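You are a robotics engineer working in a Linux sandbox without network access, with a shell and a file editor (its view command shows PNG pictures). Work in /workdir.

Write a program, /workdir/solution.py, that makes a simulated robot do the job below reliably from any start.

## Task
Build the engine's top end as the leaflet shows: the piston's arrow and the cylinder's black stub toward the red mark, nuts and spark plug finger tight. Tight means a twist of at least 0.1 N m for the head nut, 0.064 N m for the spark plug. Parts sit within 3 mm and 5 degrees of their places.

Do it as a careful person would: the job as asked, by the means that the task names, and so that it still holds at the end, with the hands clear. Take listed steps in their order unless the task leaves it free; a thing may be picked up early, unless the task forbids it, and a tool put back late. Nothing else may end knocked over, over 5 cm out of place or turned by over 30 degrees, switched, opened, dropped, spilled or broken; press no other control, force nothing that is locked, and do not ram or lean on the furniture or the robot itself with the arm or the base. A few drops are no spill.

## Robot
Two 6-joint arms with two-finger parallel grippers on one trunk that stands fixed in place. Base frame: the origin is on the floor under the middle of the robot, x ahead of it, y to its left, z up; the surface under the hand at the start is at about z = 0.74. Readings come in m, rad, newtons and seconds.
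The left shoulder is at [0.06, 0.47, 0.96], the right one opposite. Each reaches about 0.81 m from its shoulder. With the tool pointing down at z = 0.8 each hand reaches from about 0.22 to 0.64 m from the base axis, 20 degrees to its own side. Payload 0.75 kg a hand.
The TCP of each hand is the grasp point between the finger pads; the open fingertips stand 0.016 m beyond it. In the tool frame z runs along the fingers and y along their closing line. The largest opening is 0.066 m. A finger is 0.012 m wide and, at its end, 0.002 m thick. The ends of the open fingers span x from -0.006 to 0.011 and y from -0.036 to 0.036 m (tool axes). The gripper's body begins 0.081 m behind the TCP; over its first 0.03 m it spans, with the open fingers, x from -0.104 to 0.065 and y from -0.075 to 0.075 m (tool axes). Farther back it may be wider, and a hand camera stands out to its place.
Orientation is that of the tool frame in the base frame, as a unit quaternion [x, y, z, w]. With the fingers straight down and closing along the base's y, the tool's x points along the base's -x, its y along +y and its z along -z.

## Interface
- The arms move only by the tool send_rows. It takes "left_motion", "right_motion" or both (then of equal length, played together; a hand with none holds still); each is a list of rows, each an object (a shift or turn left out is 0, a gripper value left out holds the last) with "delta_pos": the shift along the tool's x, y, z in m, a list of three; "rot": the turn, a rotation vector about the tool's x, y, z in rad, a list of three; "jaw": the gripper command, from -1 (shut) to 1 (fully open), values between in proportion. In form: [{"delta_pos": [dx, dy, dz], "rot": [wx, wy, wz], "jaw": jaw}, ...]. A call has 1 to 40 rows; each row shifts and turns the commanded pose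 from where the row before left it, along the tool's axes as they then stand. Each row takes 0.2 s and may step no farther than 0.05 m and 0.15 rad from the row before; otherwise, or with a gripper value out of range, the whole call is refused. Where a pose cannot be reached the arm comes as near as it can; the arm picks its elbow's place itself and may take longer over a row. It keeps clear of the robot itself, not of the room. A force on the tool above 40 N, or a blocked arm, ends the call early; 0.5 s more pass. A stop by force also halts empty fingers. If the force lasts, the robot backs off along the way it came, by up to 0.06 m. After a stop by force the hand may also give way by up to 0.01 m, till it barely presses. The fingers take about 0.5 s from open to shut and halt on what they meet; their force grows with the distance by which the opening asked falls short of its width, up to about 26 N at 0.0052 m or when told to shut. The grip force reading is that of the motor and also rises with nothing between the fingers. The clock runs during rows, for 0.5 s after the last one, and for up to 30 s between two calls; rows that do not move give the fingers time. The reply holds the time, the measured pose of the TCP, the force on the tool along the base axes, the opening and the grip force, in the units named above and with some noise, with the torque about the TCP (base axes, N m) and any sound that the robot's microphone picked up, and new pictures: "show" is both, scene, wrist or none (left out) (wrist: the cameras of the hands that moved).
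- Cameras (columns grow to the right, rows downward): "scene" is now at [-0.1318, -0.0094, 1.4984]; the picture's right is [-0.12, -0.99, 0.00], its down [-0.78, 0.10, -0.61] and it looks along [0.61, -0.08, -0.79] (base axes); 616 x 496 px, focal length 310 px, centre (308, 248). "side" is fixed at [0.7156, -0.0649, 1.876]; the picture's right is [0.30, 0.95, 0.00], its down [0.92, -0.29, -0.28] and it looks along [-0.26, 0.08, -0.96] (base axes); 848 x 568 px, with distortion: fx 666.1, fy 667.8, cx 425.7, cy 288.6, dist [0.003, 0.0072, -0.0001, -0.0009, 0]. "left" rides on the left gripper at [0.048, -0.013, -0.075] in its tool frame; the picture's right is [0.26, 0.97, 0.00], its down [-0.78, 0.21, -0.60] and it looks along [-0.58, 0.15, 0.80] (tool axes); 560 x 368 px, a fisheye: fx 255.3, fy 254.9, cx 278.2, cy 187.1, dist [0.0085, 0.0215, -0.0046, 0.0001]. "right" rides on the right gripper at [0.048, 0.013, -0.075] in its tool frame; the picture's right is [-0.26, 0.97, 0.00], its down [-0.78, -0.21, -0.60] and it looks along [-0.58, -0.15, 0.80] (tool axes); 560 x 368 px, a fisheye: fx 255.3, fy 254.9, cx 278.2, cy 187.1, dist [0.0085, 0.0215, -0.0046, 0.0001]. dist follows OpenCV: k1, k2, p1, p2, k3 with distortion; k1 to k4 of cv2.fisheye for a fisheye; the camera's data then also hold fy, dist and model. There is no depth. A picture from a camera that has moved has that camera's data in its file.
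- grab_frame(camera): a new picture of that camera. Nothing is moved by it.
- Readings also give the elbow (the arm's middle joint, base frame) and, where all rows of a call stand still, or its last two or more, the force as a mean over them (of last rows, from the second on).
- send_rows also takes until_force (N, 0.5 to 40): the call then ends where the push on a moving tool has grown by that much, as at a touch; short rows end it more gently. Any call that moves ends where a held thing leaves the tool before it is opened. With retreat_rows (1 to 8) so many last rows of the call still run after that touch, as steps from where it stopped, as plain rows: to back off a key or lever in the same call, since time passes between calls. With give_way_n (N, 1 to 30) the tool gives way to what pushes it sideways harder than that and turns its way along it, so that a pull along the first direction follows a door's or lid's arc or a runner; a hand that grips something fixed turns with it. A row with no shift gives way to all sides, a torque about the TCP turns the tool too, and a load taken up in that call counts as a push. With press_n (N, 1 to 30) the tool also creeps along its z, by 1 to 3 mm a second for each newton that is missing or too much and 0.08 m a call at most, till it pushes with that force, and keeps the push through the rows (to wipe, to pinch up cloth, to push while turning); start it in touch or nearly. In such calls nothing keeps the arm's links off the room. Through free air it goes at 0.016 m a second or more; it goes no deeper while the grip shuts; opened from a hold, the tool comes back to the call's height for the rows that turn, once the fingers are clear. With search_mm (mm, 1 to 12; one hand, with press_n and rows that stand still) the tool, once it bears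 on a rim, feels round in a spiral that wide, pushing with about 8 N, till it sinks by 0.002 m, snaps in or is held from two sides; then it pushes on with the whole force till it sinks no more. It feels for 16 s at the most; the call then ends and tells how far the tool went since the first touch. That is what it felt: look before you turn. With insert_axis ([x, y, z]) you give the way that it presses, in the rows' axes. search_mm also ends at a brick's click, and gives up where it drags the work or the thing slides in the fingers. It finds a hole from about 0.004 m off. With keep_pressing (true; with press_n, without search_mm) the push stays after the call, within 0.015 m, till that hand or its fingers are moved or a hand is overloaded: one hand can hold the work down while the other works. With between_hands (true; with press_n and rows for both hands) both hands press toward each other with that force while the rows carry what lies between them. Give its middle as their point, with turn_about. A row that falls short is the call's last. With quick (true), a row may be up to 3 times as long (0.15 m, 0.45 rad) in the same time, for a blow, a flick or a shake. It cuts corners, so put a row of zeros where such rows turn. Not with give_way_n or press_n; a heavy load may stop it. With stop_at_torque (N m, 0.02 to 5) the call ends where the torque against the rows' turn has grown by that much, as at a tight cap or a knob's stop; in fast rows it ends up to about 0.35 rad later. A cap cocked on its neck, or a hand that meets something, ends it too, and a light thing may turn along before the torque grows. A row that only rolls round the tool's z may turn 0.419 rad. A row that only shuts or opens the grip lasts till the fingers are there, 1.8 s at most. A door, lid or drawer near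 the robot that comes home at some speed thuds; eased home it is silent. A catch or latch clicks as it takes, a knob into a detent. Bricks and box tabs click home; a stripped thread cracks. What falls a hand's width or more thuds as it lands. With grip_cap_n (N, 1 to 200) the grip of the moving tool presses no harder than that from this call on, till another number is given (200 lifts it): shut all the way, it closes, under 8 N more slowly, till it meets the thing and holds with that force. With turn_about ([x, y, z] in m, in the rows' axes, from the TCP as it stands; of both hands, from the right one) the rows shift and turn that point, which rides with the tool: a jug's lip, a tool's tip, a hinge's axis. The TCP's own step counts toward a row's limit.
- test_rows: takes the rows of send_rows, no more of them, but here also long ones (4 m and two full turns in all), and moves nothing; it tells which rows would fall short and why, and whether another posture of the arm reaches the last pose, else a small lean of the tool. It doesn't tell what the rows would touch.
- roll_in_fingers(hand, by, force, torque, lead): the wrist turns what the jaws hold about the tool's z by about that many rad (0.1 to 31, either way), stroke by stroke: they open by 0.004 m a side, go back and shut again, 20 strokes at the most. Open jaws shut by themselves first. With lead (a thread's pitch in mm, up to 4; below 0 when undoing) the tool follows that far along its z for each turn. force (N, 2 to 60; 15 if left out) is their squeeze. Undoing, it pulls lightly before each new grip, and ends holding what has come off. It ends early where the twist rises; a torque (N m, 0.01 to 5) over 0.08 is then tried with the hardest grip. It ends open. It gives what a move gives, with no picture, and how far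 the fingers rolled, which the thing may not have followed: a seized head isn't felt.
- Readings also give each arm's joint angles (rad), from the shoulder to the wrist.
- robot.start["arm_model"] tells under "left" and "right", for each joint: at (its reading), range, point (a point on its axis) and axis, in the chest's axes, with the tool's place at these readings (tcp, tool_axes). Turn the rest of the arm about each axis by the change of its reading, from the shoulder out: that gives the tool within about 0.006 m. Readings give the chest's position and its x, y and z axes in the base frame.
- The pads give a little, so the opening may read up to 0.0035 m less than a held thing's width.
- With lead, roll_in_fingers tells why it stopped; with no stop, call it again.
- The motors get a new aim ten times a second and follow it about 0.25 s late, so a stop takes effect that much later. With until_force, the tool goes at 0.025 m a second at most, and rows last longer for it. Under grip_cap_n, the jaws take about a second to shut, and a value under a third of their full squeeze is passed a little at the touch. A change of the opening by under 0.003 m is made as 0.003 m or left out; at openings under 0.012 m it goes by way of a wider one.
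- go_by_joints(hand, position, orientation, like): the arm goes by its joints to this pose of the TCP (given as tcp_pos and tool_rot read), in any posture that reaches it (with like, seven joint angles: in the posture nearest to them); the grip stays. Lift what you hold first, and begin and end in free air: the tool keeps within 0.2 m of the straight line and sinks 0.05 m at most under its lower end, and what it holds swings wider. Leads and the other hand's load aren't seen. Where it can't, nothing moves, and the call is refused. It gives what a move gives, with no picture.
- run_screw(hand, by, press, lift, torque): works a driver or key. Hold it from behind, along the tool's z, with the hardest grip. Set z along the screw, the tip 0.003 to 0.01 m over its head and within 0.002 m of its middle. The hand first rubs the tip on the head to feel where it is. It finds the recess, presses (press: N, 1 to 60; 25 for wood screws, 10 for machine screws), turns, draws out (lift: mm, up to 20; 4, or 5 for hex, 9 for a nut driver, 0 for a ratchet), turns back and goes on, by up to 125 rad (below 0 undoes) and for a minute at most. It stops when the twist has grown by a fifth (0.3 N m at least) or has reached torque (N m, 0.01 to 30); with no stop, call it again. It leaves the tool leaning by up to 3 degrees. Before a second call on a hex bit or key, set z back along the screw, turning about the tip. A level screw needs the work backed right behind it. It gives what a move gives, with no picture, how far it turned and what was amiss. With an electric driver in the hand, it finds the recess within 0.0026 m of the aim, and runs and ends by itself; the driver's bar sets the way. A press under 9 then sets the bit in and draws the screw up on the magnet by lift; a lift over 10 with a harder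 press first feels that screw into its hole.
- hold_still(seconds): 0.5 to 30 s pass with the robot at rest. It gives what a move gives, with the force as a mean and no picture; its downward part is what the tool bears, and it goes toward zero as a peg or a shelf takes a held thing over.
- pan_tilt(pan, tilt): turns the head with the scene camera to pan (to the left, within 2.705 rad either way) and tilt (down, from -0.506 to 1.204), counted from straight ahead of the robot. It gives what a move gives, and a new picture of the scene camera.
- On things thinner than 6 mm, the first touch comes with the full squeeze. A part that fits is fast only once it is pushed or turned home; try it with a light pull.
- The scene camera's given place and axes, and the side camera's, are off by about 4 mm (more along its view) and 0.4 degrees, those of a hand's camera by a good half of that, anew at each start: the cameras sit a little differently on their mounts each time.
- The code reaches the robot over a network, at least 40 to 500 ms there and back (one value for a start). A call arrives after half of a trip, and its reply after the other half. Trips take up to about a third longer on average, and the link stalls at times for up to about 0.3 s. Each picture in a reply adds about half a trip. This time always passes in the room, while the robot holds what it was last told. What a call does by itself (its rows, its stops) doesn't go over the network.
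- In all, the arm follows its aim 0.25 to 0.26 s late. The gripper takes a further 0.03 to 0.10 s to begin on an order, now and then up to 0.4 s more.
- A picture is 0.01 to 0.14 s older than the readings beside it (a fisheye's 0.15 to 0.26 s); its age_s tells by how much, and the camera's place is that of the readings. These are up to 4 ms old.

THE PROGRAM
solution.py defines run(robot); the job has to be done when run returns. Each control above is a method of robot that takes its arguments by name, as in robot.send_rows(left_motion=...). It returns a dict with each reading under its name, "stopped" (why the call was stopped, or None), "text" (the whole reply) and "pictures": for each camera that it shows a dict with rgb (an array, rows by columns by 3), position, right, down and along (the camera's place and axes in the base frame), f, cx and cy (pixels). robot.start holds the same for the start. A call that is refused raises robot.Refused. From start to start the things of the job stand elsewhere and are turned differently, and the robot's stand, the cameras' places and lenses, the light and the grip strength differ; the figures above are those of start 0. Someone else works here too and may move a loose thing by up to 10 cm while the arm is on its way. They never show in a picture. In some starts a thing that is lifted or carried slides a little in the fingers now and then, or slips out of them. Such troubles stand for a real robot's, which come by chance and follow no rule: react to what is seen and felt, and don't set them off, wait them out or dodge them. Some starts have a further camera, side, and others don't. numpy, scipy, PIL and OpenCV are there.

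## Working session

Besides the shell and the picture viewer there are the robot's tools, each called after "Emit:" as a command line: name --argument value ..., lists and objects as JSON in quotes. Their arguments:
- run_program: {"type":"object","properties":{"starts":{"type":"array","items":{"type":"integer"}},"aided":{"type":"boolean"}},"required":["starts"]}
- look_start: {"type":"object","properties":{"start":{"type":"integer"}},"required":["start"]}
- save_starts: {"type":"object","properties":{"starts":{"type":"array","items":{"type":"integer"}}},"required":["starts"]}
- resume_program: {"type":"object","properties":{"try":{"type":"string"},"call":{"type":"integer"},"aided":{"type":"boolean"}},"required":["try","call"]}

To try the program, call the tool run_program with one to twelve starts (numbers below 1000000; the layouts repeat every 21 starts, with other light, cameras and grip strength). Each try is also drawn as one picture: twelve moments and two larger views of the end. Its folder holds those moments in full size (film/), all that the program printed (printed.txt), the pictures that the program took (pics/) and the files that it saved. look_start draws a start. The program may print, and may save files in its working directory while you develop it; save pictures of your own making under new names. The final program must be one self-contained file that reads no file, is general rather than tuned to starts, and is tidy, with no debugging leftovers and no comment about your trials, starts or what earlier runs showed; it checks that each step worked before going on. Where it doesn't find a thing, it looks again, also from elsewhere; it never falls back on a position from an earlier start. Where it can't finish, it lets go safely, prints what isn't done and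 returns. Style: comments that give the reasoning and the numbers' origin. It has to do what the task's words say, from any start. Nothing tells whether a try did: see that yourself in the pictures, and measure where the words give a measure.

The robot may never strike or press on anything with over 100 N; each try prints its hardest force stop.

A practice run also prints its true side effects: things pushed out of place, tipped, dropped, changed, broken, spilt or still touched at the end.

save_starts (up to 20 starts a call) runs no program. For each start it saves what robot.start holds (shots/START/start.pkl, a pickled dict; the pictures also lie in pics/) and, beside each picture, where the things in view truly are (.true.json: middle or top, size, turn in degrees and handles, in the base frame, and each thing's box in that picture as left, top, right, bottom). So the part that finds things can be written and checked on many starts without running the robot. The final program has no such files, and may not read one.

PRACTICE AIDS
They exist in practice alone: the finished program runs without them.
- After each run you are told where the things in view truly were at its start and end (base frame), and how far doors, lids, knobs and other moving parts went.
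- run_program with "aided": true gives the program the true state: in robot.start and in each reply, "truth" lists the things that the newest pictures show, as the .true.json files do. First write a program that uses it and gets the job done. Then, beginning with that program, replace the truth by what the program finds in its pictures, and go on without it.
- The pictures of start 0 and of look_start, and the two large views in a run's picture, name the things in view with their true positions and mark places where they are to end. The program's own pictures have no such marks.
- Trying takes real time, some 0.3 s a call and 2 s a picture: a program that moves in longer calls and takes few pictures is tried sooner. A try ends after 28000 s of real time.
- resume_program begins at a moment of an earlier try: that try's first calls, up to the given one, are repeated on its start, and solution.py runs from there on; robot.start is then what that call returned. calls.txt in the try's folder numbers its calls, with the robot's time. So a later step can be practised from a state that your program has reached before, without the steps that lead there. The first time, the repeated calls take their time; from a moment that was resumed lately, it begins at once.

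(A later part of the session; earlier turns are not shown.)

```bash
cd /workdir; cat src/g_motion.py src/h_rig.py
```

```text
# ----------------------------------------------------------------------------------------------
# Moving an arm.  Its true joint angles are those read, plus a fixed offset, plus a sag that grows
# with the torque of gravity, plus a slop that changes as it travels.  Friction holds each joint
# until its command is ahead by a certain play, so the command leads on the side that it moves to.
# ----------------------------------------------------------------------------------------------

OFFSET = np.array([1.5, 1.5, 1.5, 2.5, 2.0, 3.0]) * DEG     # the tool is off by 2 to 6 degrees
SAG = np.array([0.0, 2.0, 5.0, 5.0, 5.0, 0.0]) * 1e-3       # rad per N m; mean and spread alike
SLOP = np.array([0.7, 0.9, 1.3, 2.5, 2.2, 3.0]) * 1e-3      # rad, what the other two leave over
SLOP_TRAVEL = 0.3                                           # rad of travel in which it is renewed
PLAY = np.array([2.0, 5.5, 6.5, 5.0, 4.0, 3.5]) * 1e-3      # rad to either side, and for the
PLAY_BY_LOAD = np.array([0, 1.7, 0, 0, 0, 0]) * 1e-3        # shoulder more for each N m it bears
STIFFNESS = np.array([150.0, 110, 250, 35, 60, 12])         # N m per rad, from the torque readings
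REST_LEAD = np.array([0, -0.008, 0, 0, 0, 0])               # the arm rests a little below its command
ROW_LIMITS = np.array([0.048, 0.145])                       # m and rad, just under the interface's
GENTLE = 0.08       # share of those limits at which the arm stops without overshooting
# Under this angle of the elbow, and with a load, the friction of shoulder and elbow reads as more
# than the 40 N that stop a move, if they turn opposite ways.
STRETCHED = 0.7
LINK = Shape().prism(box(76, 76), -30, 300, edges='').done()


class Trouble(Exception):
    """A step that didn't work; it may be tried anew."""


class Arm:
    def __init__(self, belief, side, start):
        self.belief, self.side = belief, side
        self.error = np.r_[np.zeros(6), SAG * 0.7, np.zeros(6)]
        belief.enrol(self, np.diag(np.r_[OFFSET, SAG + 1e-6, SLOP] ** 2))
        self.held, self.grasp, self.width = None, None, 0.0     # a part, its pose in the tool's frame
        self.q, self.way_out = None, None       # way_out: a pose to back off to, among guides
        self.read(start)
        self.halt()
        self.lens = View(start['pictures'][side])
        mount = inv(tool_pose(side, self.q)) @ self.lens.told
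        self.camera = Frame(belief, mount, doubt(2.5, 0.3), self)
        self.lens.blank(self.lens.covered([(hand_shape(66), inv(mount))], 12))

    def read(self, reply):
        """Takes in the readings.  The joints read in steps of 1.5 mrad but the TCP and the elbow
        to 0.1 mm, so all are fitted together."""
        side = self.side
        coarse = np.array(reply[side + '_joint angles'])[[0, 1, 3, 4, 5, 6]] * MIRROR[side]
        _, fore, tool = links(side, coarse)
        R = Rotation.from_quat(reply[side + '_tool_rot']).as_matrix()
        misses = np.r_[reply[side + '_tcp_pos'] - tool[:3, 3], turn_of(R @ tool[:3, :3].T),
                       reply[side + '_elbow'] - fore[:3, 3], np.zeros(6)]
        elbow = joint_slopes(side, coarse, fore[:3, 3])[:3] * (np.arange(6) < 2)
        slopes = np.vstack([joint_slopes(side, coarse), elbow, np.eye(6)])
        weights = 1 / np.repeat([0.1e-3, 0.8e-3, 0.1e-3, 0.55e-3], [3, 3, 3, 6])
        q = coarse + np.linalg.lstsq(slopes * weights[:, None], misses * weights, rcond=None)[0]
        if self.q is not None:
            self._renew_slop(np.exp(-norm(q - self.q) / SLOP_TRAVEL / 2))
        self.q, self.gravity = q, gravity_torques(side, q, self.weight)
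        self.opening = reply[side + '_grip_width']
        self.torque = np.array(reply[side + '_ft_torque'])
        self._pose = None

    def _renew_slop(self, kept):
        P, i = self.belief.P, np.arange(self.slot.stop - 6, self.slot.stop)
        P[i] *= kept
        P[:, i] *= kept
        P[i, i] += SLOP ** 2 * (1 - kept ** 2)
        self.error[12:] *= kept

    @property
    def bias(self):
        return self.error[:6] + self.error[6:12] * self.gravity + self.error[12:]

    @property
    def true_q(self):
        return self.q + self.bias

    @property
    def T(self):
        if self._pose is None:
            self._pose = tool_pose(self.side, self.true_q)
        return self._pose

    def slopes(self, size):
        own = adjoint(pose(R=self.T[:3, :3].T)) @ joint_slopes(self.side, self.true_q)
        J = np.zeros((6, size))
        J[:, self.slot] = np.c_[own, own * self.gravity, own]
        return J

    def absorb(self, change):
        self.error, self._pose = self.error + change, None

    @property
    def shape(self):
        return hand_shape(round(self.opening / MM, 1))

    def body(self, q=None):
        """The arm as shapes with their poses, to keep clear of and to look past."""
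        upper, fore, tool = links(self.side, self.true_q if q is None else q)
        return [(self.shape, tool), (LINK, fore), (LINK, upper)]

    @property
    def weight(self):
        return 0.0 if self.held is None else self.held.kind.weight

    def strain(self, q, weight=0.0):
        return strain(q - self.error[:6], weight)

    def halt(self):
        """Takes note that the command now lies where the arm is."""
        self.aim, self.meant, self.way = self.q.copy(), self.true_q, np.zeros(6)

    def anchor(self):
        """Rows are steps, and their small errors add up.  At rest in free air the command is no
        farther from the arm than friction allows; what seems to be more is put down to them."""
        middle, play = self.q + self.lead(self.q), 1.2 * self.play(self.q)
        self.aim = np.clip(self.aim, middle - play, middle + play)

    def play(self, q):
        return PLAY + PLAY_BY_LOAD * np.abs(gravity_torques(self.side, q, self.weight))

    def lead(self, q, force=np.zeros(3)):
        """By how much the command must lead to bear what is held, and to press with a force."""
        return REST_LEAD + joint_slopes(self.side, q)[:3].T @ (force + self.weight * Z) / STIFFNESS

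    def rows_to(self, aim, pace):
        """Rows that take the command to these joint angles, at a share of the top speed."""
        count = 1
        while True:
            poses = tool_pose(self.side, np.linspace(self.aim, aim, count + 1))
            steps = np.array([change_between(a, b) for a, b in zip(poses, poses[1:])])
            sizes = np.linalg.norm(steps.reshape(-1, 2, 3), axis=2) / ROW_LIMITS
            size = max(sizes.max(), np.abs(aim - self.aim).max() / count / 0.2) / pace
            if size <= 1:
                self.aim = aim
                return [{'delta_pos': s[:3].tolist(), 'rot': s[3:].tolist()} for s in steps]
            count = max(count + 1, int(count * size))

    def rows_along(self, path, pace, force=np.zeros(3)):
        """Rows that take the true joints along a path, pressing with a force (N, base axes).

        Where joints turn round, a row of its own takes up most of their play first, so that all
        set out together.  In a stretched arm, a joint that stands still is eased off.
        """
        rows = []
        for goal in path:
            idle = self.way * (min(goal[2], self.meant[2]) > STRETCHED)
            way = np.where(np.abs(goal - self.meant) > 0.2e-3, np.sign(goal - self.meant), idle)
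            play = self.play(goal)
            if (np.abs(way - self.way) * play).max() > 0.012:
                aim = self.meant + self.lead(self.meant, force) + (0.85 * way + 0.15 * self.way) * play
                rows += self.rows_to(aim - self.bias, max(pace, 2 * GENTLE))
            rows += self.rows_to(goal + self.lead(goal, force) + way * play - self.bias, pace)
            self.meant, self.way = goal, way
        return rows

# ----------------------------------------------------------------------------------------------
# The robot as a whole: moves that keep clear of all that is known, and looks that keep it known.
# ----------------------------------------------------------------------------------------------

STAND = Shape().prism(box(600, 1400, at=(-115, 0)), 0, 838, edges='')      # the robot's own table
for _y in (-470, 470):
    STAND.prism(ring(190, 12, (60, _y)), 838, 990, edges='')
STAND.done()
FAR = 0.03                  # clearances beyond this aren't told apart
FIT_FLOOR = doubt(0.15, 0.15)       # what the shapes' own errors leave of any fit
LYING_DOUBT = doubt(8, 8)           # of a loose part, before it has been measured
RANDOM = np.random.default_rng(0)


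def jaw_value(opening):
    return float(np.clip(2 * opening / FULL_OPENING - 1, -1, 1))


def cheapest(costs, count):
    return np.argsort(costs)[:min(np.isfinite(costs).sum(), count)]


def clearance(side, q, opening, obstacles, load=None, limit=FAR):
    """For each of many postures: the least gap between the arm, with the points `load` of what it
    holds (in the tool's frame), and the table or the obstacles."""
    _, fore, tool = links(side, q)
    load = np.zeros((0, 3)) if load is None else load
    hand = HAND_BALLS[:, :3] + np.multiply.outer(opening / 2, np.outer(HAND_BALLS[:, 4], Y))
    points = np.concatenate([carry(tool, hand), carry(tool, load),
                             carry(fore, np.outer([0.05, 0.12, 0.19, 0.25], Z))], 1)
    radii = np.r_[HAND_BALLS[:, 3], np.zeros(len(load)), [0.04] * 4]
    gaps = np.minimum(points[..., 2] - TABLE - radii, limit)
    low, high = points.min(1) - limit - 0.04, points.max(1) + limit + 0.04
    for shape, T in obstacles:
        corners = carry(T, shape.corners)
        k = np.flatnonzero(((high > corners.min(0)) & (low < corners.max(0))).all(1))
        local, grown = carry(inv(T), points[k]), (radii + limit)[:, None]
        i, j = np.nonzero(((local > shape.low - grown) & (local < shape.high + grown)).all(2))
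        for few in (radii[j] < 0.008, radii[j] >= 0.008):
            a, b = i[few], j[few]
            if len(a):
                gap = shape.distance(local[a, b], limit + radii[b].max()) - radii[b]
                gaps[k[a], b] = np.minimum(gaps[k[a], b], gap)
    return gaps.min(1)


class Rig:
    def __init__(self, robot):
        self.robot, self.belief = robot, Belief()
        self.left, self.right = self.arms = [Arm(self.belief, s, robot.start) for s in SHOULDER]
        self.engine, *self.boards, self.leaflet = self.fixtures = [
            Thing(self.belief, shape) for shape in (ENGINE, PIN_BOARD, PLUG_BOARD, LEAFLET)]
        self.parts = [Thing(self.belief, kind.shape, kind) for kind in PARTS]
        self.room = [(STAND, np.eye(4))]

    @property
    def things(self):
        return [thing for thing in self.fixtures + self.parts if thing.trust]

    @property
    def loose(self):
        return [part for part in self.parts if part.trust and part.parent is None]

    def part(self, kind):
        return next(part for part in self.parts if part.kind is kind)

    def other(self, arm):
        return self.left if arm is self.right else self.right

    # -- Talking to the robot --------------------------------------------------------------------

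    def send(self, rows, **options):
        """Plays rows, given for each arm, and tells whether they ran to their end.  A stop takes
        the command back to where the arm is."""
        longest = max(map(len, rows.values()))
        for first in range(0, longest, 40):
            motions = {arm.side + '_motion': (r + [{}] * (longest - len(r)))[first:first + 40]
                       for arm, r in rows.items()}
            self.reply = self.robot.send_rows(**motions, **options)
            for arm in self.arms:
                arm.read(self.reply)
            if self.reply['stopped']:
                break
        # No push that is asked for bends a joint by 0.15 rad; that arm has given up on the way.
        halted = [arm for arm in rows if self.reply['stopped'] or np.abs(arm.aim - arm.q).max() > 0.15]
        for arm in halted:
            arm.halt()
        for arm in self.arms:
            if arm.held is not None and arm.opening < arm.width - 0.005:
                part, arm.held = arm.held, None
                part.set(part.T, LYING_DOUBT)
                part.trust = 0
                raise Trouble('the %s has slipped out' % part.kind.name)
        return not halted

    def jaw(self, arm, opening, squeeze=200):
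        self.send({arm: [{'jaw': jaw_value(opening)}]}, grip_cap_n=squeeze)

    def line(self, arm, goal):
        """Joint angles along the straight line to a pose, from where the tool is meant to be."""
        start = tool_pose(arm.side, arm.meant)
        change = change_between(start, goal)
        count = int(max(norm(change[:3]), norm(change[3:]) * 0.15) / 0.0075) + 1
        path = [joints_for(arm.side, between(start, goal, k / count)) for k in range(count + 1)]
        if np.abs(np.diff(path, axis=0)).max() > 0.6 or path[-1][2] < KINK + 0.1:
            raise Trouble('the line is out of reach')
        return path[1:]

    def slide(self, arm, goal, force=np.zeros(3), pace=GENTLE):
        for _ in range(2):      # the joints' friction alone may pass for the force that stops a move
            if self.send({arm: arm.rows_along(self.line(arm, goal), pace, force) + [{}]}):
                return

    def relax(self, arm):
        """Sets the command where the arm is, so that it won't spring when the fingers open."""
        arm.meant, arm.way = arm.true_q, np.zeros(6)
        self.send({arm: arm.rows_to(arm.q + arm.lead(arm.q), 2 * GENTLE)})

    def settle(self, arm, goal, toward, within=0.6 * MM, point=TIP, tries=6):
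        """Brings a point of the tool to its goal in free air, ready to go on `toward` a direction.

        Each try is a run-up of 6 mm along that direction, so the joints' play is always taken up
        alike; what is left of the miss then tells how far the command is from where it was thought.
        """
        *path, back = self.line(arm, shifted(goal, -0.006 * toward))
        q = joints_for(arm.side, goal)
        beyond = back - np.where(q > back, 1, -1) * (0.003 + 0.3 * arm.play(q))
        rows = arm.rows_along(path, 2 * GENTLE) if path else []
        for gain in [1.0] + [0.7] * (tries - 1):
            rows += arm.rows_along([beyond, back], 2 * GENTLE) + arm.rows_along([q], GENTLE)
            ended = self.send({arm: rows + [{}] * 2})
            rows, miss = [], carry(goal, point) - carry(arm.T, point)
            if not ended:
                continue
            if norm(miss - 0.6 * toward * (miss @ toward)) < within:
                return True
            # A turn of under half a degree does no harm and isn't worth upsetting the wrist for.
            twist = turn_of(goal[:3, :3] @ arm.T[:3, :3].T)
            twist -= unit(twist) * min(norm(twist), 0.008)
            step = np.linalg.solve(joint_slopes(arm.side, q, carry(arm.T, point)), np.r_[miss, twist])
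            arm.aim = arm.aim - np.clip(gain * step, -0.03, 0.03)
        return False

    # -- Finding a way ---------------------------------------------------------------------------

    def obstacles(self, arm, but=(), other_arm=True):
        found = [(t.shape, t.T) for t in self.things if t not in but and t is not arm.held]
        return found + self.room + (self.other(arm).body() if other_arm else [])

    def gaps(self, arm, q, opening=None):
        load = None if arm.held is None else carry(arm.held.local, arm.held.kind.skin)
        return clearance(arm.side, q, arm.opening if opening is None else opening,
                         self.obstacles(arm), load)

    def waypoints(self, arm, ends, extra):
        """Postures drawn back and raised from both ends of a way, and random ones about those."""
        lifts = [(back, up) for back in (0, 0.05, 0.11) for up in (0, 0.05, 0.12)][1:]
        nodes = [joints_for(arm.side, shifted(tool_pose(arm.side, q), up * Z) @ pose(-back * Z))
                 for q in ends for back, up in lifts]
        nodes += [q + lift * np.array([0, -1, bend, 0, 1 - bend, 0])
                  for q in ends for lift in (0.12, 0.3, 0.55) for bend in (0.0, 1.0)]
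        nodes = np.array(nodes + [self.home(arm)])
        a, b = nodes[RANDOM.integers(len(nodes), size=(2, extra))]
        nodes = np.vstack([nodes, a + (b - a) * RANDOM.random((extra, 6)) ** 2
                           + RANDOM.normal(0, 0.12, (extra, 6))])
        nodes = nodes[arm.strain(nodes) < min(arm.strain(ends).max(), 3) + 2.5]
        return nodes[self.gaps(arm, nodes) > 0.01]

    def route(self, arm, goal):
        """The shortest clear way by the joints.  It keeps 25 mm clear, or less if it must; near its
        ends the gap need only grow as the way goes on."""
        ends = np.array([arm.true_q, goal])
        end_gaps, end_places = self.gaps(arm, ends), tool_pose(arm.side, ends)[:, :3, 3]
        for margin, extra in ((0.025, 40), (0.016, 120), (0.01, 250)):
            nodes = np.vstack([ends, self.waypoints(arm, ends, extra)])
            lengths = np.linalg.norm((nodes[:, None] - nodes) * [0.5, 0.5, 0.4, 0.15, 0.2, 0.1], axis=2)
            costs, checked = lengths + 0.03, set()
            if arm.weight > 1:
                shoulder, elbow = (np.subtract.outer(nodes[:, k], nodes[:, k]) for k in (1, 2))
                costs += (shoulder * elbow < -1e-9) & (np.minimum.outer(nodes[:, 2], nodes[:, 2]) < STRETCHED)
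            while len(checked) < 3 * extra:
                before = dijkstra(costs, indices=1, return_predecessors=True)[1]
                if before[0] < 0:
                    break
                way = [0]
                while way[-1] != 1:
                    way.append(before[way[-1]])
                new = [edge for edge in zip(way, way[1:]) if edge not in checked]
                if not new:
                    return nodes[way[1:]]
                for a, b in new:
                    checked.add((a, b))
                    q = np.linspace(nodes[a], nodes[b], int(lengths[a, b] / 0.012) + 2)
                    gone = np.linalg.norm(tool_pose(arm.side, q)[:, None, :3, 3] - end_places, axis=2)
                    needed = np.minimum((end_gaps - 0.001 + 8 * margin * gone).min(1), margin)
                    if (self.gaps(arm, q) < needed).any():
                        costs[a, b] = costs[b, a] = np.inf
                        break
            note('route fails at', margin, arm.side, ends, end_gaps)  #D
        raise Trouble('no clear way for the %s arm' % arm.side)

    def travel(self, arm, goal):
        """Goes to joint angles; a still row at each corner keeps the arm from cutting it."""
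        for pace in (1.0 if arm.held is None else 0.7, 0.4, 0.3):
            rows = [row for q in self.route(arm, goal) for row in arm.rows_along([q], pace) + [{}]]
            if self.send({arm: rows}):
                return arm.anchor()
        raise Trouble("the %s arm is stopped on its way" % arm.side)

    def home(self, arm):
        """Above its own side of the table, where the arm hides little from the head's camera."""
        y = SHOULDER[arm.side][1]
        return joints_for(arm.side, pose((0.36, 0.9 * y, 1.02), ry(-0.3) @ DOWN))

    # -- Looking ---------------------------------------------------------------------------------

    def shoot(self, *arms):
        """Pictures from these hands; a still row lets the arms come to rest first."""
        self.send({arm: [{}] for arm in arms}, show='wrist')
        views = [View(self.reply['pictures'][arm.side]) for arm in arms]
        for arm, view in zip(arms, views):
            view.camera = arm.camera
            if arm.held is None and arm.opening > 0.03:
                self.track(view, arm, 0.55)
        return views

    def arrange(self, view, but=()):
        """Tells a picture where its camera is now believed to be, and what may hide things in it."""
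        view.T, view.covers = view.camera.T, []
        bodies = [(t.shape, t.T) for t in self.things if t not in but]
        bodies += [body for arm in self.arms for body in arm.body()[(arm in but):]]
        for shape, T in bodies:
            if shape is not LINK or view.camera.parent is None:
                view.covers.append((shape, inv(view.T) @ T))

    def measure(self, view, frame):
        """Fits a frame's shape to a picture, about where it is believed to be; changes nothing."""
        self.arrange(view, [frame])
        shape = frame.shape
        M, J = self.belief.relative(view.camera, frame)
        cov = J @ self.belief.P @ J.T + FIT_FLOOR
        i = view.edges(shape, M)[0]
        if len(i) < 12:
            return Fit(M, cov, 0.0, len(i))
        view.keep_covers_near(carry(M, shape.middle), shape.radius + 0.02)
        changes = RANDOM.multivariate_normal(np.zeros(6), cov, 40)
        guesses = [nudged(M, change) for change in changes]
        points = shape.point[i[::len(i) // 12]]
        moves = np.array([view.pixel(carry(T, points)) for T in guesses]) - view.pixel(carry(M, points))
        slide, warp = moves.mean(1).std(0).max(), (moves - moves.mean(1, keepdims=True)).std()
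        starts = [M]
        if slide > 1.3 or warp > 1.3:
            guesses = [M] + guesses[:int(2 * warp ** 2)]
            starts += [T for _, T in view.scan(shape, guesses, min(int(3 * slide + 2), 70))[:3]]
        fits = [view.fit(shape, T, cov, M, 2.3) for T in starts]
        for fit in fits:
            change = change_between(M, fit.T)
            fit.surprise = float(np.sqrt(change @ np.linalg.solve(cov, change)))
        return max(fits, key=lambda fit: fit.score - 0.004 * fit.surprise ** 2)

    def accept(self, view, frame, fit):
        M, J = self.belief.relative(view.camera, frame)
        self.belief.update(J, J @ self.belief.P @ J.T + FIT_FLOOR, change_between(M, fit.T), fit.cov)

    def track(self, view, frame, least=0.4):
        """Measures a frame and takes that in, if the shape fits and is where it could be."""
        fit = self.measure(view, frame)
        fit.good = fit.count >= 12 and fit.score > least and fit.surprise < 5.5
        if fit.good:
            self.accept(view, frame, fit)
        return fit

    def vantage(self, arm, points, distance, slope, unlike=(), avoid=()):
        """The cost and the joint angles of the best look at these points with the hand's camera:
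        from about this slope, not along the rays `unlike`, and clear of the bodies `avoid` too."""
        middle, mount = points.mean(0), arm.camera.local
        radial = heading(middle - SHOULDER[arm.side])
        R = np.array([rz(radial + a * DEG) @ ry(-p * DEG) @ DOWN
                      for a in range(-135, 136, 15) for p in range(-30, 61, 10)])
        reach = np.repeat([1.0, 1.25, 1.6], len(R))
        R = np.tile(R, (3, 1, 1))
        rays = R @ unit(TIP - 0.004 * X - mount[:3, 3])         # between the fingertips
        eyes = middle - rays * distance * reach[:, None]
        q = joints_for(arm.side, pose(eyes - R @ mount[:3, 3], R))
        cost = arm.strain(q) + 3 * (reach - 1) + 2 * (np.arcsin(-rays[:, 2]) - slope) ** 2
        cost += 0.15 * np.linalg.norm(q - arm.true_q, axis=1)
        for direction in unlike:
            cost += 16 * np.maximum(rays @ direction - 0.5, 0) ** 2
        order = cheapest(cost, 500)
        order = order[self.gaps(arm, q[order]) > 0.018]
        order = order[clearance(arm.side, q[order], arm.opening, avoid) > 0.025][:50]
        if not len(order):
            return np.inf, None
        blocking = [(shape, inv(T)) for shape, T in self.obstacles(arm) + list(avoid)[:1]]
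        for k in order:
            hidden = np.any([shape.hides(carry(back, eyes[k]), carry(back, points), -0.5 * MM)
                             for shape, back in blocking], axis=0)
            cost[k] += 6 * hidden.mean()
        best = order[np.argmin(cost[order])]
        return cost[best], q[best]
```

```bash
cd /workdir; cat src/j_spot.py src/k_find.py
```

```text
# ----------------------------------------------------------------------------------------------
# Telling parts in a picture: colour says where to try, and a part's edges and outline must fit.
# ----------------------------------------------------------------------------------------------

SIGHT = 0.42                    # m; farther from a hand's camera a nut is under 10 pixels wide
# How well a small part must fit to count as seen: more than anything else on the table fits it.
PROOF = {NUT: 0.62, PISTON: 0.65, PLUG: 0.68, PIN: 0.75}
# The same for a large part; less will do where it is expected, as it may only be seen from low down.
FIRST_PROOF, LATER_PROOF = 0.8, 0.6


def ramp(value, low, high):
    return np.clip((value - low) / (high - low), 0, 1)


def blobs(mask, least):
    """The pixels of each connected patch that has at least so many."""
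    count, labels, stats, _ = cv2.connectedComponentsWithStats(mask.astype(np.uint8))
    return [np.argwhere(labels == k)[:, ::-1] for k in range(1, count) if stats[k, 4] >= least]


def hues(view):
    """Redness and blueness against green, which don't change with the light's strength, and the
    pixels that may be wood."""
    logs = np.log(view.soft + 12)
    red, blue = logs[..., 0] - logs[..., 1], logs[..., 2] - logs[..., 1]
    return red, blue, (red > 0.1) & (blue < -0.18) & (view.clear > 0)


def middle_height(shape):
    """About how high a loose part's middle lies, on the table, a board or its rest."""
    return TABLE + max(0.018, 0.005 + (shape.high - shape.low).min() / 2)


class Tints:
    """How much of each part's colour each pixel of the table has, from 0 to 1.

    Colours count from that of the wood, which takes out the camera's cast.  On the engine's dark
    plate, metal is what is bright.  Pixels that show known things, or no table, are `taken`.
    """

    def __init__(self, view, bounds, engine):
        self.view, self.bounds = view, bounds
        ground = view.on_level(np.dstack(np.meshgrid(range(view.width), range(view.height))), TABLE)[..., :2]
        self.taken = view.covered(view.covers, 4, TABLE + 0.012) | (view.clear == 0)
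        self.taken |= ((ground < bounds[0] - 0.01) | (ground > bounds[1] + 0.1)).any(2)
        plate = view.covered([(ENGINE, inv(view.T) @ engine)], 3) & ~self.taken
        red, blue, wood = hues(view)
        if wood.any():
            red, blue = red - np.median(red[wood]), blue - np.median(blue[wood])
        grey, bright = ramp(blue, 0.1, 0.22), view.soft.mean(2)
        if plate.any():
            grey[plate] *= ramp(bright[plate] / np.percentile(bright[plate], 35), 1.3, 1.7)
        self.maps = {'grey': grey, 'green': ramp(-red, 0.33, 0.48),
                     'brass': ramp(-blue - red, 0.15, 0.35) * (blue < -0.1),
                     'copper': ramp(red - np.maximum(blue, 0), 0.08, 0.18) * (red < 0.6)}

    def of(self, kind):
        return (self.maps[kind.colour] * ~self.taken).astype(np.float32)

    def peaks(self, kind):
        """Places where a patch of a part's colour lies that is about as large as the part."""
        x, y = np.meshgrid(*(np.arange(a, b, 0.003) for a, b in self.bounds.T))
        places, radius = np.dstack([x, y, np.full_like(x, middle_height(kind.shape))]), kind.shape.radius / 0.003
        tint = sample(self.of(kind), self.view.project(places))
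        _, labels, stats, _ = cv2.connectedComponentsWithStats(grown(tint > 0.4, 1).astype(np.uint8))
        size = np.bincount(labels.ravel(), tint.ravel()) / radius ** 2
        blurred = cv2.GaussianBlur(tint * ((size > 0.25) & (size < 3.5))[labels], (0, 0), radius / 2)
        top = (blurred == cv2.dilate(blurred, np.ones((9, 9)))) & (blurred > 0.1)
        return places[top][np.argsort(-blurred[top])][:6]

    def take(self, shape, T):
        self.taken |= grown(self.view.outline(shape, T), 3)

    def in_sight(self, shape, T):
        """Whether all of a shape is in the picture, and little of it is hidden."""
        return (norm(T[:3, 3]) < SIGHT and self.view.shows(self.view.pixel(carry(T, shape.corners))).all()
                and self.taken[self.view.outline(shape, T)].mean() < 0.3)

    def filling(self, kind, T):
        """The share of a part's outline that has its colour, less the colour that spills out."""
        inside, tint = self.view.outline(kind.shape, T), self.of(kind)
        spill = tint[grown(inside, int(np.sqrt(inside.sum()) / 2)) & ~grown(inside, 2)].sum()
        return float((tint[inside].sum() - spill) / ((inside & ~self.taken).sum() + 1))

    def recognise(self, kind, place, proof):
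        """The best fit of a part near a place.  It is tried all ways that it may lie, and then
        tilted, for it may rest on an edge."""
        view, shape, centred = self.view, kind.shape, pose(kind.shape.middle)
        view.covers, pixels = [], view.f[0] / norm(place - view.T[:3, 3])       # to a metre
        spread = int(shape.radius * pixels > 40) + 1
        found = view.scan(shape, inv(view.T) @ pose(place) @ kind.rests,
                          int((0.006 + shape.radius / 4) * pixels), spread)
        for degrees, spread in ((9, spread), (4, 1)):
            tilted = [T @ centred @ pose(R=turn(v)) @ inv(centred)
                      for _, T in found[:8] for v in RANDOM.normal(0, degrees * DEG, (5, 3))]
            found = view.scan(shape, [T for _, T in found[:8]] + tilted, 4, spread)
        fits = [view.fit(shape, T, doubt_at(doubt(4, 8), inv(centred)), width=1.7) for _, T in found[:6]]
        fit = max(fits, key=lambda f: f.score + 0.3 * self.filling(kind, f.T), default=Fit(None, None, 0.0, 0))
        # Glare takes the colour from a metal and blur takes its edges, so either makes up for the other.
        fit.good = (fit.count and fit.score + 0.4 * self.filling(kind, fit.T) > PROOF.get(kind, proof)
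                    and self.in_sight(shape, fit.T))
        return fit


def stub_evidence(view, T):
    """Up to 0.5 for each end that speaks for a cylinder at T having its stub at +x, as much below
    0 for each that speaks against it.

    Fins in the shade are as dark as the stub, so it is only looked for where it would stand out
    from the body.  There it is a third as bright as what lies beyond it, and bare table 0.85 times.
    """
    eye, evidence = inv(T)[:3, 3], 0.0
    disc = np.vstack([ring(d, 2 * d, (0, 20.5)) for d in (4, 8, 12, 16)])
    for end in (1, -1):
        patches = []
        for xs in (np.arange(42, 49, 0.5), np.arange(54, 62, 0.5)):
            points = np.vstack([np.insert(disc, 0, end * x, axis=1) for x in xs]) * MM
            free = ~CYLINDER.walls.hides(eye, 2 * points - eye, 1 * MM) & view.sees(carry(T, points), 2 * MM)
            u, v = np.unique(np.rint(view.pixel(carry(T, points[free]))).astype(int), axis=0).T
            patches.append(view.soft[v, u].mean(1) + 1)
        pixels = min(map(len, patches))
        if pixels:
            darker = np.log(np.percentile(patches[1], 80) / np.median(patches[0]))
            evidence += end * np.clip(darker - 0.6, -0.5, 0.5) * min(pixels / 25, 1)
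    return evidence


def arrow_evidence(view, T):
    """Up to 1 if a piston at T has its arrow toward +x, and down to -1 if toward -x: the barbs
    are dark, and the crown beside the shaft is bright."""
    barbs = np.array([(x, side * y, 34) for x, y in ((3, 4), (3, 5.5), (5, 4)) for side in (-1, 1)]) * MM
    barbs, blanks = (carry(T, points) for points in (barbs, barbs * [-1, 1.3, 1]))
    seen = view.sees(barbs, 1 * MM) & view.sees(blanks, 1 * MM)
    if not seen.any() or -unit(barbs[0]) @ T[:3, 2] < 0.25:
        return 0.0
    dark, bright = (sample(view.soft, view.pixel(points[seen])).mean() + 1 for points in (barbs, blanks))
    return float(np.clip(3 * np.log(bright / dark), -1, 1) * seen.mean())


EVIDENCE = {CYLINDER: stub_evidence, PISTON: arrow_evidence}        # these two have a way to face

# ----------------------------------------------------------------------------------------------
# Finding things: the fixtures with the head's camera, the parts with those of the hands.
# ----------------------------------------------------------------------------------------------

HEAD_DOUBT = doubt(np.array([4, 4, 8]), 0.45)       # of the head's camera, as the interface tells
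HEAD_POSES = [(0.0, 0.95), (-0.25, 1.0), (0.2, 0.85)]       # pan and tilt for further looks
WALL = Shape().prism(box(2000, 100, at=(0, -50)), 0, 1500, edges='').done()
SURE = 2                # the highest trust


def flat_doubt(mm, deg):
    """Of a thing that stands flat on the table."""
    return doubt(np.array([mm, mm, 0.3]), np.array([0.1, 0.1, deg]))


def all_round(marks, offset):
    """Poses on the table that have their point `offset` (mm) under one of the marks."""
    return [T for x, y, _ in marks for T in pose((x, y, TABLE), spun(6)) @ pose(-np.r_[offset, 0] * MM)]


def nearest(poses, T):
    """The one of these poses that is turned least from T."""
    return poses[np.einsum('nij,ij->n', poses[:, :3, :3], T[:3, :3]).argmax()]


def apart(part, T, turns):
    """By how far, and by what angle, a part is from a pose, or from the nearest of its turns."""
    T = nearest(T @ turns, part.T)
    return norm(carry(T, part.shape.middle) - part.middle), norm(change_between(T, part.T)[3:])


class Finder(Rig):
    def __init__(self, robot):
        super().__init__(robot)
        self.head_camera = Frame(self.belief, np.eye(4), HEAD_DOUBT)
        self.bounds = None      # the least and the most x and y at which parts may lie

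    def park(self, arm):
        if norm(arm.true_q - self.home(arm)) > 0.1:
            self.travel(arm, self.home(arm))

    def open_hand(self, arm):
        """Wide open, the fingers hide least from the hand's camera."""
        if arm.opening < FULL_OPENING - 0.006:
            if self.gaps(arm, arm.true_q[None], FULL_OPENING)[0] < 0.008:
                self.park(arm)
            self.jaw(arm, FULL_OPENING)

    # -- The fixtures ----------------------------------------------------------------------------

    def survey(self):
        """Finds what stands on the table from the head; what is missing is looked for anew."""
        for arm in self.arms:
            self.park(arm)
        for turned in [None] + HEAD_POSES:
            reply = (self.robot.grab_frame(camera='scene') if turned is None
                     else self.robot.pan_tilt(pan=turned[0], tilt=turned[1]))
            self.read_overview(View(reply['pictures']['scene']))
            if all(thing.trust for thing in self.fixtures):
                return
        if not self.engine.trust:
            raise Trouble("the engine isn't to be seen")

    def read_overview(self, view):
        view.camera = self.head_camera
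        view.camera.set(view.told, HEAD_DOUBT)
        if self.engine.trust:
            self.track(view, self.engine, 0.35)
        else:
            red, green, blue = np.moveaxis(view.soft, 2, 0)
            marks = [view.on_level(pixels.mean(0), TABLE + PLATE * MM)
                     for pixels in blobs((red > 1.9 * green) & (green < 1.45 * blue) & (red > 60), 6)]
            marks = [mark for mark in marks if 0.25 < mark[0] < 0.75 and abs(mark[1]) < 0.5]
            if not self.find_fixture(view, self.engine, all_round(marks, (71.5, 0)), 2):
                return
            self.find_table(view)
        if not self.leaflet.trust:
            guesses = [pose((x, y, TABLE), rz(a * DEG)) for x in self.engine.T[0, 3] + np.arange(0.12, 0.4, 0.03)
                       for y in np.arange(-0.3, 0.5, 0.05) for a in range(-30, 31, 5)]
            self.find_fixture(view, self.leaflet, guesses, 8, 1)
        for board, gasket in zip(self.boards, (BASE_GASKET, HEAD_GASKET)):
            if not board.trust:
                self.arrange(view)
                marks = Tints(view, self.bounds, self.engine.T).peaks(gasket)
                self.find_fixture(view, board, all_round(marks, GASKET_REST), 3)

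    def find_fixture(self, view, thing, guesses, reach, spread=0):
        """Takes the best of these poses on the table, if its edges fit."""
        self.arrange(view, [thing])
        found = view.scan(thing.shape, [inv(view.T) @ T for T in guesses], reach, spread)
        fits = [view.fit(thing.shape, T, flat_doubt(10, 5), width=1.7) for _, T in found[:8]]
        best = max(fits, key=lambda fit: fit.score * min(fit.count, 150), default=None)
        if best is not None and best.score > 0.4:
            T = view.T @ best.T
            thing.set(pose((*T[:2, 3], TABLE), rz(heading(T[:3, 0]))), flat_doubt(12, 3))
            thing.trust = SURE * self.track(view, thing, 0.35).good
        note('fixture', len(guesses), best and best.score, best and best.count, thing.T[:3, 3], heading(thing.T[:3, 0]) / DEG, thing.trust)  #D
        return thing.trust

    def find_table(self, view):
        """The table's near edge and, with the wall beside it, its right edge.  The floor under it
        takes on its hue, but is only half as red.  Its rim is wooden too, and seems to lie up to
        20 mm farther out.  It is 1.2 m wide, and no hand reaches beyond x = 0.78."""
        view.T = view.camera.T
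        red, _, wood = hues(view)
        top = cv2.blur(red, (3, 3)) > 0.75 * np.percentile(red[wood], 75)
        places = view.on_level(max(blobs(top, 1), key=len), TABLE)
        near, right = np.percentile(places[np.abs(places[:, 1]) < 0.4, 0], 0.3), np.percentile(places[:, 1], 0.1)
        self.bounds = np.array([(near + 0.02, right + 0.02), (0.78, min(right + 1.16, 0.5))])
        self.room.append((WALL, pose((0.5, right, 0))))

    def calibrate(self, arm):
        """Looks at the engine from several sides, which shows the errors of the arm's joints."""
        target = carry(self.engine.T, np.array([(*stud, z) for stud in STUDS for z in (20, 100, 170)]) * MM)
        rays, good = [], 0
        for distance, slope in ((0.3, 50), (0.24, 35), (0.24, 65), (0.22, 45), (0.3, 55), (0.26, 40)):
            view = good < 4 and self.look_from(arm, target, distance, slope, rays)
            if view:
                rays.append(view.camera.T[:3, 2])
                good += self.track(view, self.engine).good
        self.park(arm)
        if good < 2:
            raise Trouble("the %s hand's camera doesn't make out the engine" % arm.side)

    # -- The parts -------------------------------------------------------------------------------

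    def adopt(self, view, part, fit):
        part.set(view.T @ fit.T, doubt_at(LYING_DOUBT, pose(-part.shape.middle)))
        self.accept(view, part, fit)
        part.trust = 1

    def glance(self, view, chief=None):
        """Checks the loose parts that are in plain sight, and looks for those that are missing.
        The part `chief` is told afresh where it is thought to lie; that fit is returned."""
        for thing in [self.engine] + self.boards:
            if thing.trust:
                thing.loosen(flat_doubt(1, 0.3) * (thing is not self.engine))
                self.track(view, thing)
        arm = view.camera.parent
        view.blank(view.covered([(arm.shape, inv(arm.camera.local))], 2))
        self.arrange(view, self.loose + self.boards)
        tints, told = Tints(view, self.bounds, self.engine.T), None
        if self.boards[1].trust:
            tints.take(PLUG_RING, inv(view.T) @ self.boards[1].T)       # it looks much like a nut
        for part in self.loose:
            if part is not chief:
                if tints.in_sight(part.shape, inv(view.T) @ part.T):
                    part.trust = min(part.trust + (1 if self.track(view, part).good else -1), SURE)
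                if part.trust:
                    tints.take(part.shape, inv(view.T) @ part.T)
        if chief is not None:
            told = tints.recognise(chief.kind, chief.middle, LATER_PROOF)
            if told.good:
                tints.take(chief.shape, told.T)
        for kind in dict.fromkeys(PARTS):
            missing = [part for part in self.parts if part.kind is kind and not part.trust]
            for place in tints.peaks(kind) if missing else ():
                # The plug's body passes for the pin, which belongs on the other board.
                doubtful = kind is PIN and not self.part(PLUG).trust and norm(place - self.boards[0].middle) > 0.2
                if missing and not doubtful and norm(place - view.T[:3, 3]) < SIGHT:
                    fit = tints.recognise(kind, place, FIRST_PROOF)
                    if fit.good:
                        self.adopt(view, missing[0], fit)
                        note('  spotted', view.pic.get('name'), kind.name, '%.2f' % fit.score, truth_off(self, missing[0]))  #D
                        tints.take(missing.pop(0).shape, fit.T)
        return told

    def cover(self, arm, q, cells, blocking=()):
        """How well, from 0 to 1, the hand's camera sees each cell of the table from each posture."""
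        cameras = tool_pose(arm.side, q) @ arm.camera.local
        local = carry(inv(cameras), cells)
        distance = np.linalg.norm(local, axis=2)
        quality = ramp(SIGHT - distance, 0, 0.12) * arm.lens.shows(arm.lens.pixel(local))
        # At slopes under 40 degrees things hide each other.
        quality *= cameras[:, None, 2, 3] - TABLE > np.sin(40 * DEG) * distance
        for shape, T in blocking:
            for row, camera in zip(quality, cameras):
                row[shape.hides(carry(inv(T), camera[:3, 3]), carry(inv(T), cells), 0.004)] = 0
        return quality

    def outlooks(self, arm):
        """Postures with the hand 0.2 m over the table, clear of anything that may lie there."""
        places = [np.array([x, y, TABLE + 0.2]) for x in np.arange(0.22, 0.66, 0.07)
                  for y in np.arange(-0.54, 0.5, 0.08)]
        q = joints_for(arm.side, np.array([
            pose(p, rz(heading(p - SHOULDER[arm.side]) + a * DEG) @ ry(-pitch * DEG) @ DOWN)
            for p in places for a in (-50, 0, 50) for pitch in (-10, 15, 35)]))
        q = q[arm.strain(q) < 2.5]
        return q[clearance(arm.side, q, FULL_OPENING, self.obstacles(arm, other_arm=False)) > 0.025]

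    def search(self, wanted, pictures):
        """Looks over the table until these parts are found, first round where they last were.
        Each picture is taken from where most of what is still unseen is in sight."""
        x, y = np.meshgrid(*(np.arange(a, b, 0.02) for a, b in self.bounds.T))
        cells = np.c_[x.ravel(), y.ravel(), np.full(x.size, TABLE + 0.015)]
        # Parts are laid out round the engine, and moved or dropped by 0.1 m at most.
        unseen = np.exp(-(np.linalg.norm(cells - self.engine.T[:3, 3], axis=1) / 0.5) ** 2)
        for part in wanted:
            unseen += 10 * (np.linalg.norm((cells - part.middle)[:, :2], axis=1) < 0.13)
        postures = {arm: self.outlooks(arm) for arm in self.arms if arm.held is None}
        qualities = {arm: self.cover(arm, q, cells) for arm, q in postures.items()}
        last = None
        for _ in range(pictures):
            if all(part.trust for part in wanted):
                return
            tall, options = [(t.shape, t.T) for t in self.things if t.shape.high[2] > 0.03], []
            for arm, quality in qualities.items():
                few = np.argsort(-quality @ unseen)[:30]
                quality[few] = np.minimum(quality[few], self.cover(arm, postures[arm][few], cells, tall))
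                options += [(quality[k] @ unseen * (1 if arm is last else 0.6), arm, k) for k in few]
            _, last, k = max(options, key=lambda option: option[0])
            self.park(self.other(last))
            self.open_hand(last)
            self.travel(last, postures[last][k])
            self.glance(*self.shoot(last))
            unseen *= 1 - 0.8 * qualities[last][k]
            qualities[last][k] *= 0.3

    def look_from(self, arm, points, distance, slope, unlike):
        """A picture of these points, or None if the hand can't get a look at them."""
        cost, q = self.vantage(arm, points, distance, slope * DEG, unlike)
        if np.isfinite(cost):
            self.travel(arm, q)
            return self.shoot(arm)[0]

    def inspect(self, part):
        """Looks closely from different sides, until two looks agree on how a part lies."""
        kind, distance = part.kind, 0.115 + part.shape.radius * 1.2
        arm = min((a for a in self.arms if a.held is None), key=lambda a: 4 * norm(part.middle - SHOULDER[a.side])
                  + self.vantage(a, carry(part.T, kind.skin), distance, 55 * DEG)[0])
        self.park(self.other(arm))
        self.open_hand(arm)
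        rays, good, turns = [], 0, HEAD.turns if kind in EVIDENCE else kind.turns
        for slope in (55, 45, 65, 40, 55, 70):
            view = len(rays) < good + 3 and self.look_from(arm, carry(part.T, kind.skin), distance, slope, rays[-2:])
            if not view:
                break
            rays.append(unit(part.middle - view.camera.T[:3, 3]))
            fit = self.glance(view, part)
            note('  inspect', view.pic.get('name'), kind.name, '%.2f' % fit.score, fit.good, fit.good and np.array(apart(part, view.T @ fit.T, turns)) / [MM, DEG])  #D
            if fit.good:
                shift, angle = apart(part, view.T @ fit.T, turns)
                if good and shift < 0.008 and angle < 35 * DEG and self.track(view, part).good:
                    part.trust = SURE
                    return self.refine(arm, part, view)
                self.adopt(view, part, fit)
                good += 1
        part.trust = 0

    def facing(self, view, part):
        """Above 0 if a part faces the way that it is believed to, and below if it is turned round."""
        self.arrange(view, [part])
        return EVIDENCE[part.kind](view, inv(view.T) @ part.T)

    def refine(self, arm, part, view):
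        """Makes sure of what a part's edges hardly show."""
        up = part.T[2, :3]
        if part.kind is NUT and up[2] > np.cos(12 * DEG):
            # It stands on its flange, and so is more level than any picture can tell.
            self.belief.tell(part, np.eye(6)[3:5], [-up[1], up[0]], [0.002] * 2)
        if part.kind is PISTON and self.facing(view, part) < -0.2:
            part.set(part.T @ HALF_TURN, doubt(0.7, 2))
        if part.kind is CYLINDER:
            T, evidence = part.T, self.facing(view, part)
            end = np.sign((SHOULDER[arm.side] - part.middle) @ T[:3, 0])
            for end, slope in ((end, 65), (-end, 65), (end, 45), (-end, 45), (end, 80)):
                points = carry(T, np.array([(end * x, 0, 21) for x in (45, 58)]) * MM)
                # Seen from across its length, the stub stands out from the body.
                view = abs(evidence) < 0.8 and self.look_from(arm, points, 0.16, slope, [3 * T[:3, 0], -3 * T[:3, 0]])
                if view:
                    self.track(view, part)
                    evidence += self.facing(view, part)
                    note('stub', view.pic.get('name'), end, evidence, truth_off(self, part))  #D
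            if evidence < 0:
                part.set(part.T @ HALF_TURN, doubt(0.7, 0.5))

    def locate(self, part):
        """Finds out just how a loose part lies now, wherever it has got to."""
        for _ in range(4):
            self.search([part], 18)
            if not part.trust:
                # It may have been taken for another part, so all are looked for anew.
                for other in self.loose:
                    other.trust = 0
                self.search([part] + [p for p in self.parts if not p.trust], 18)
            if not part.trust:
                break
            self.inspect(part)
            if part.trust:
                return
        raise Trouble("the %s isn't to be found" % part.kind.name)
```

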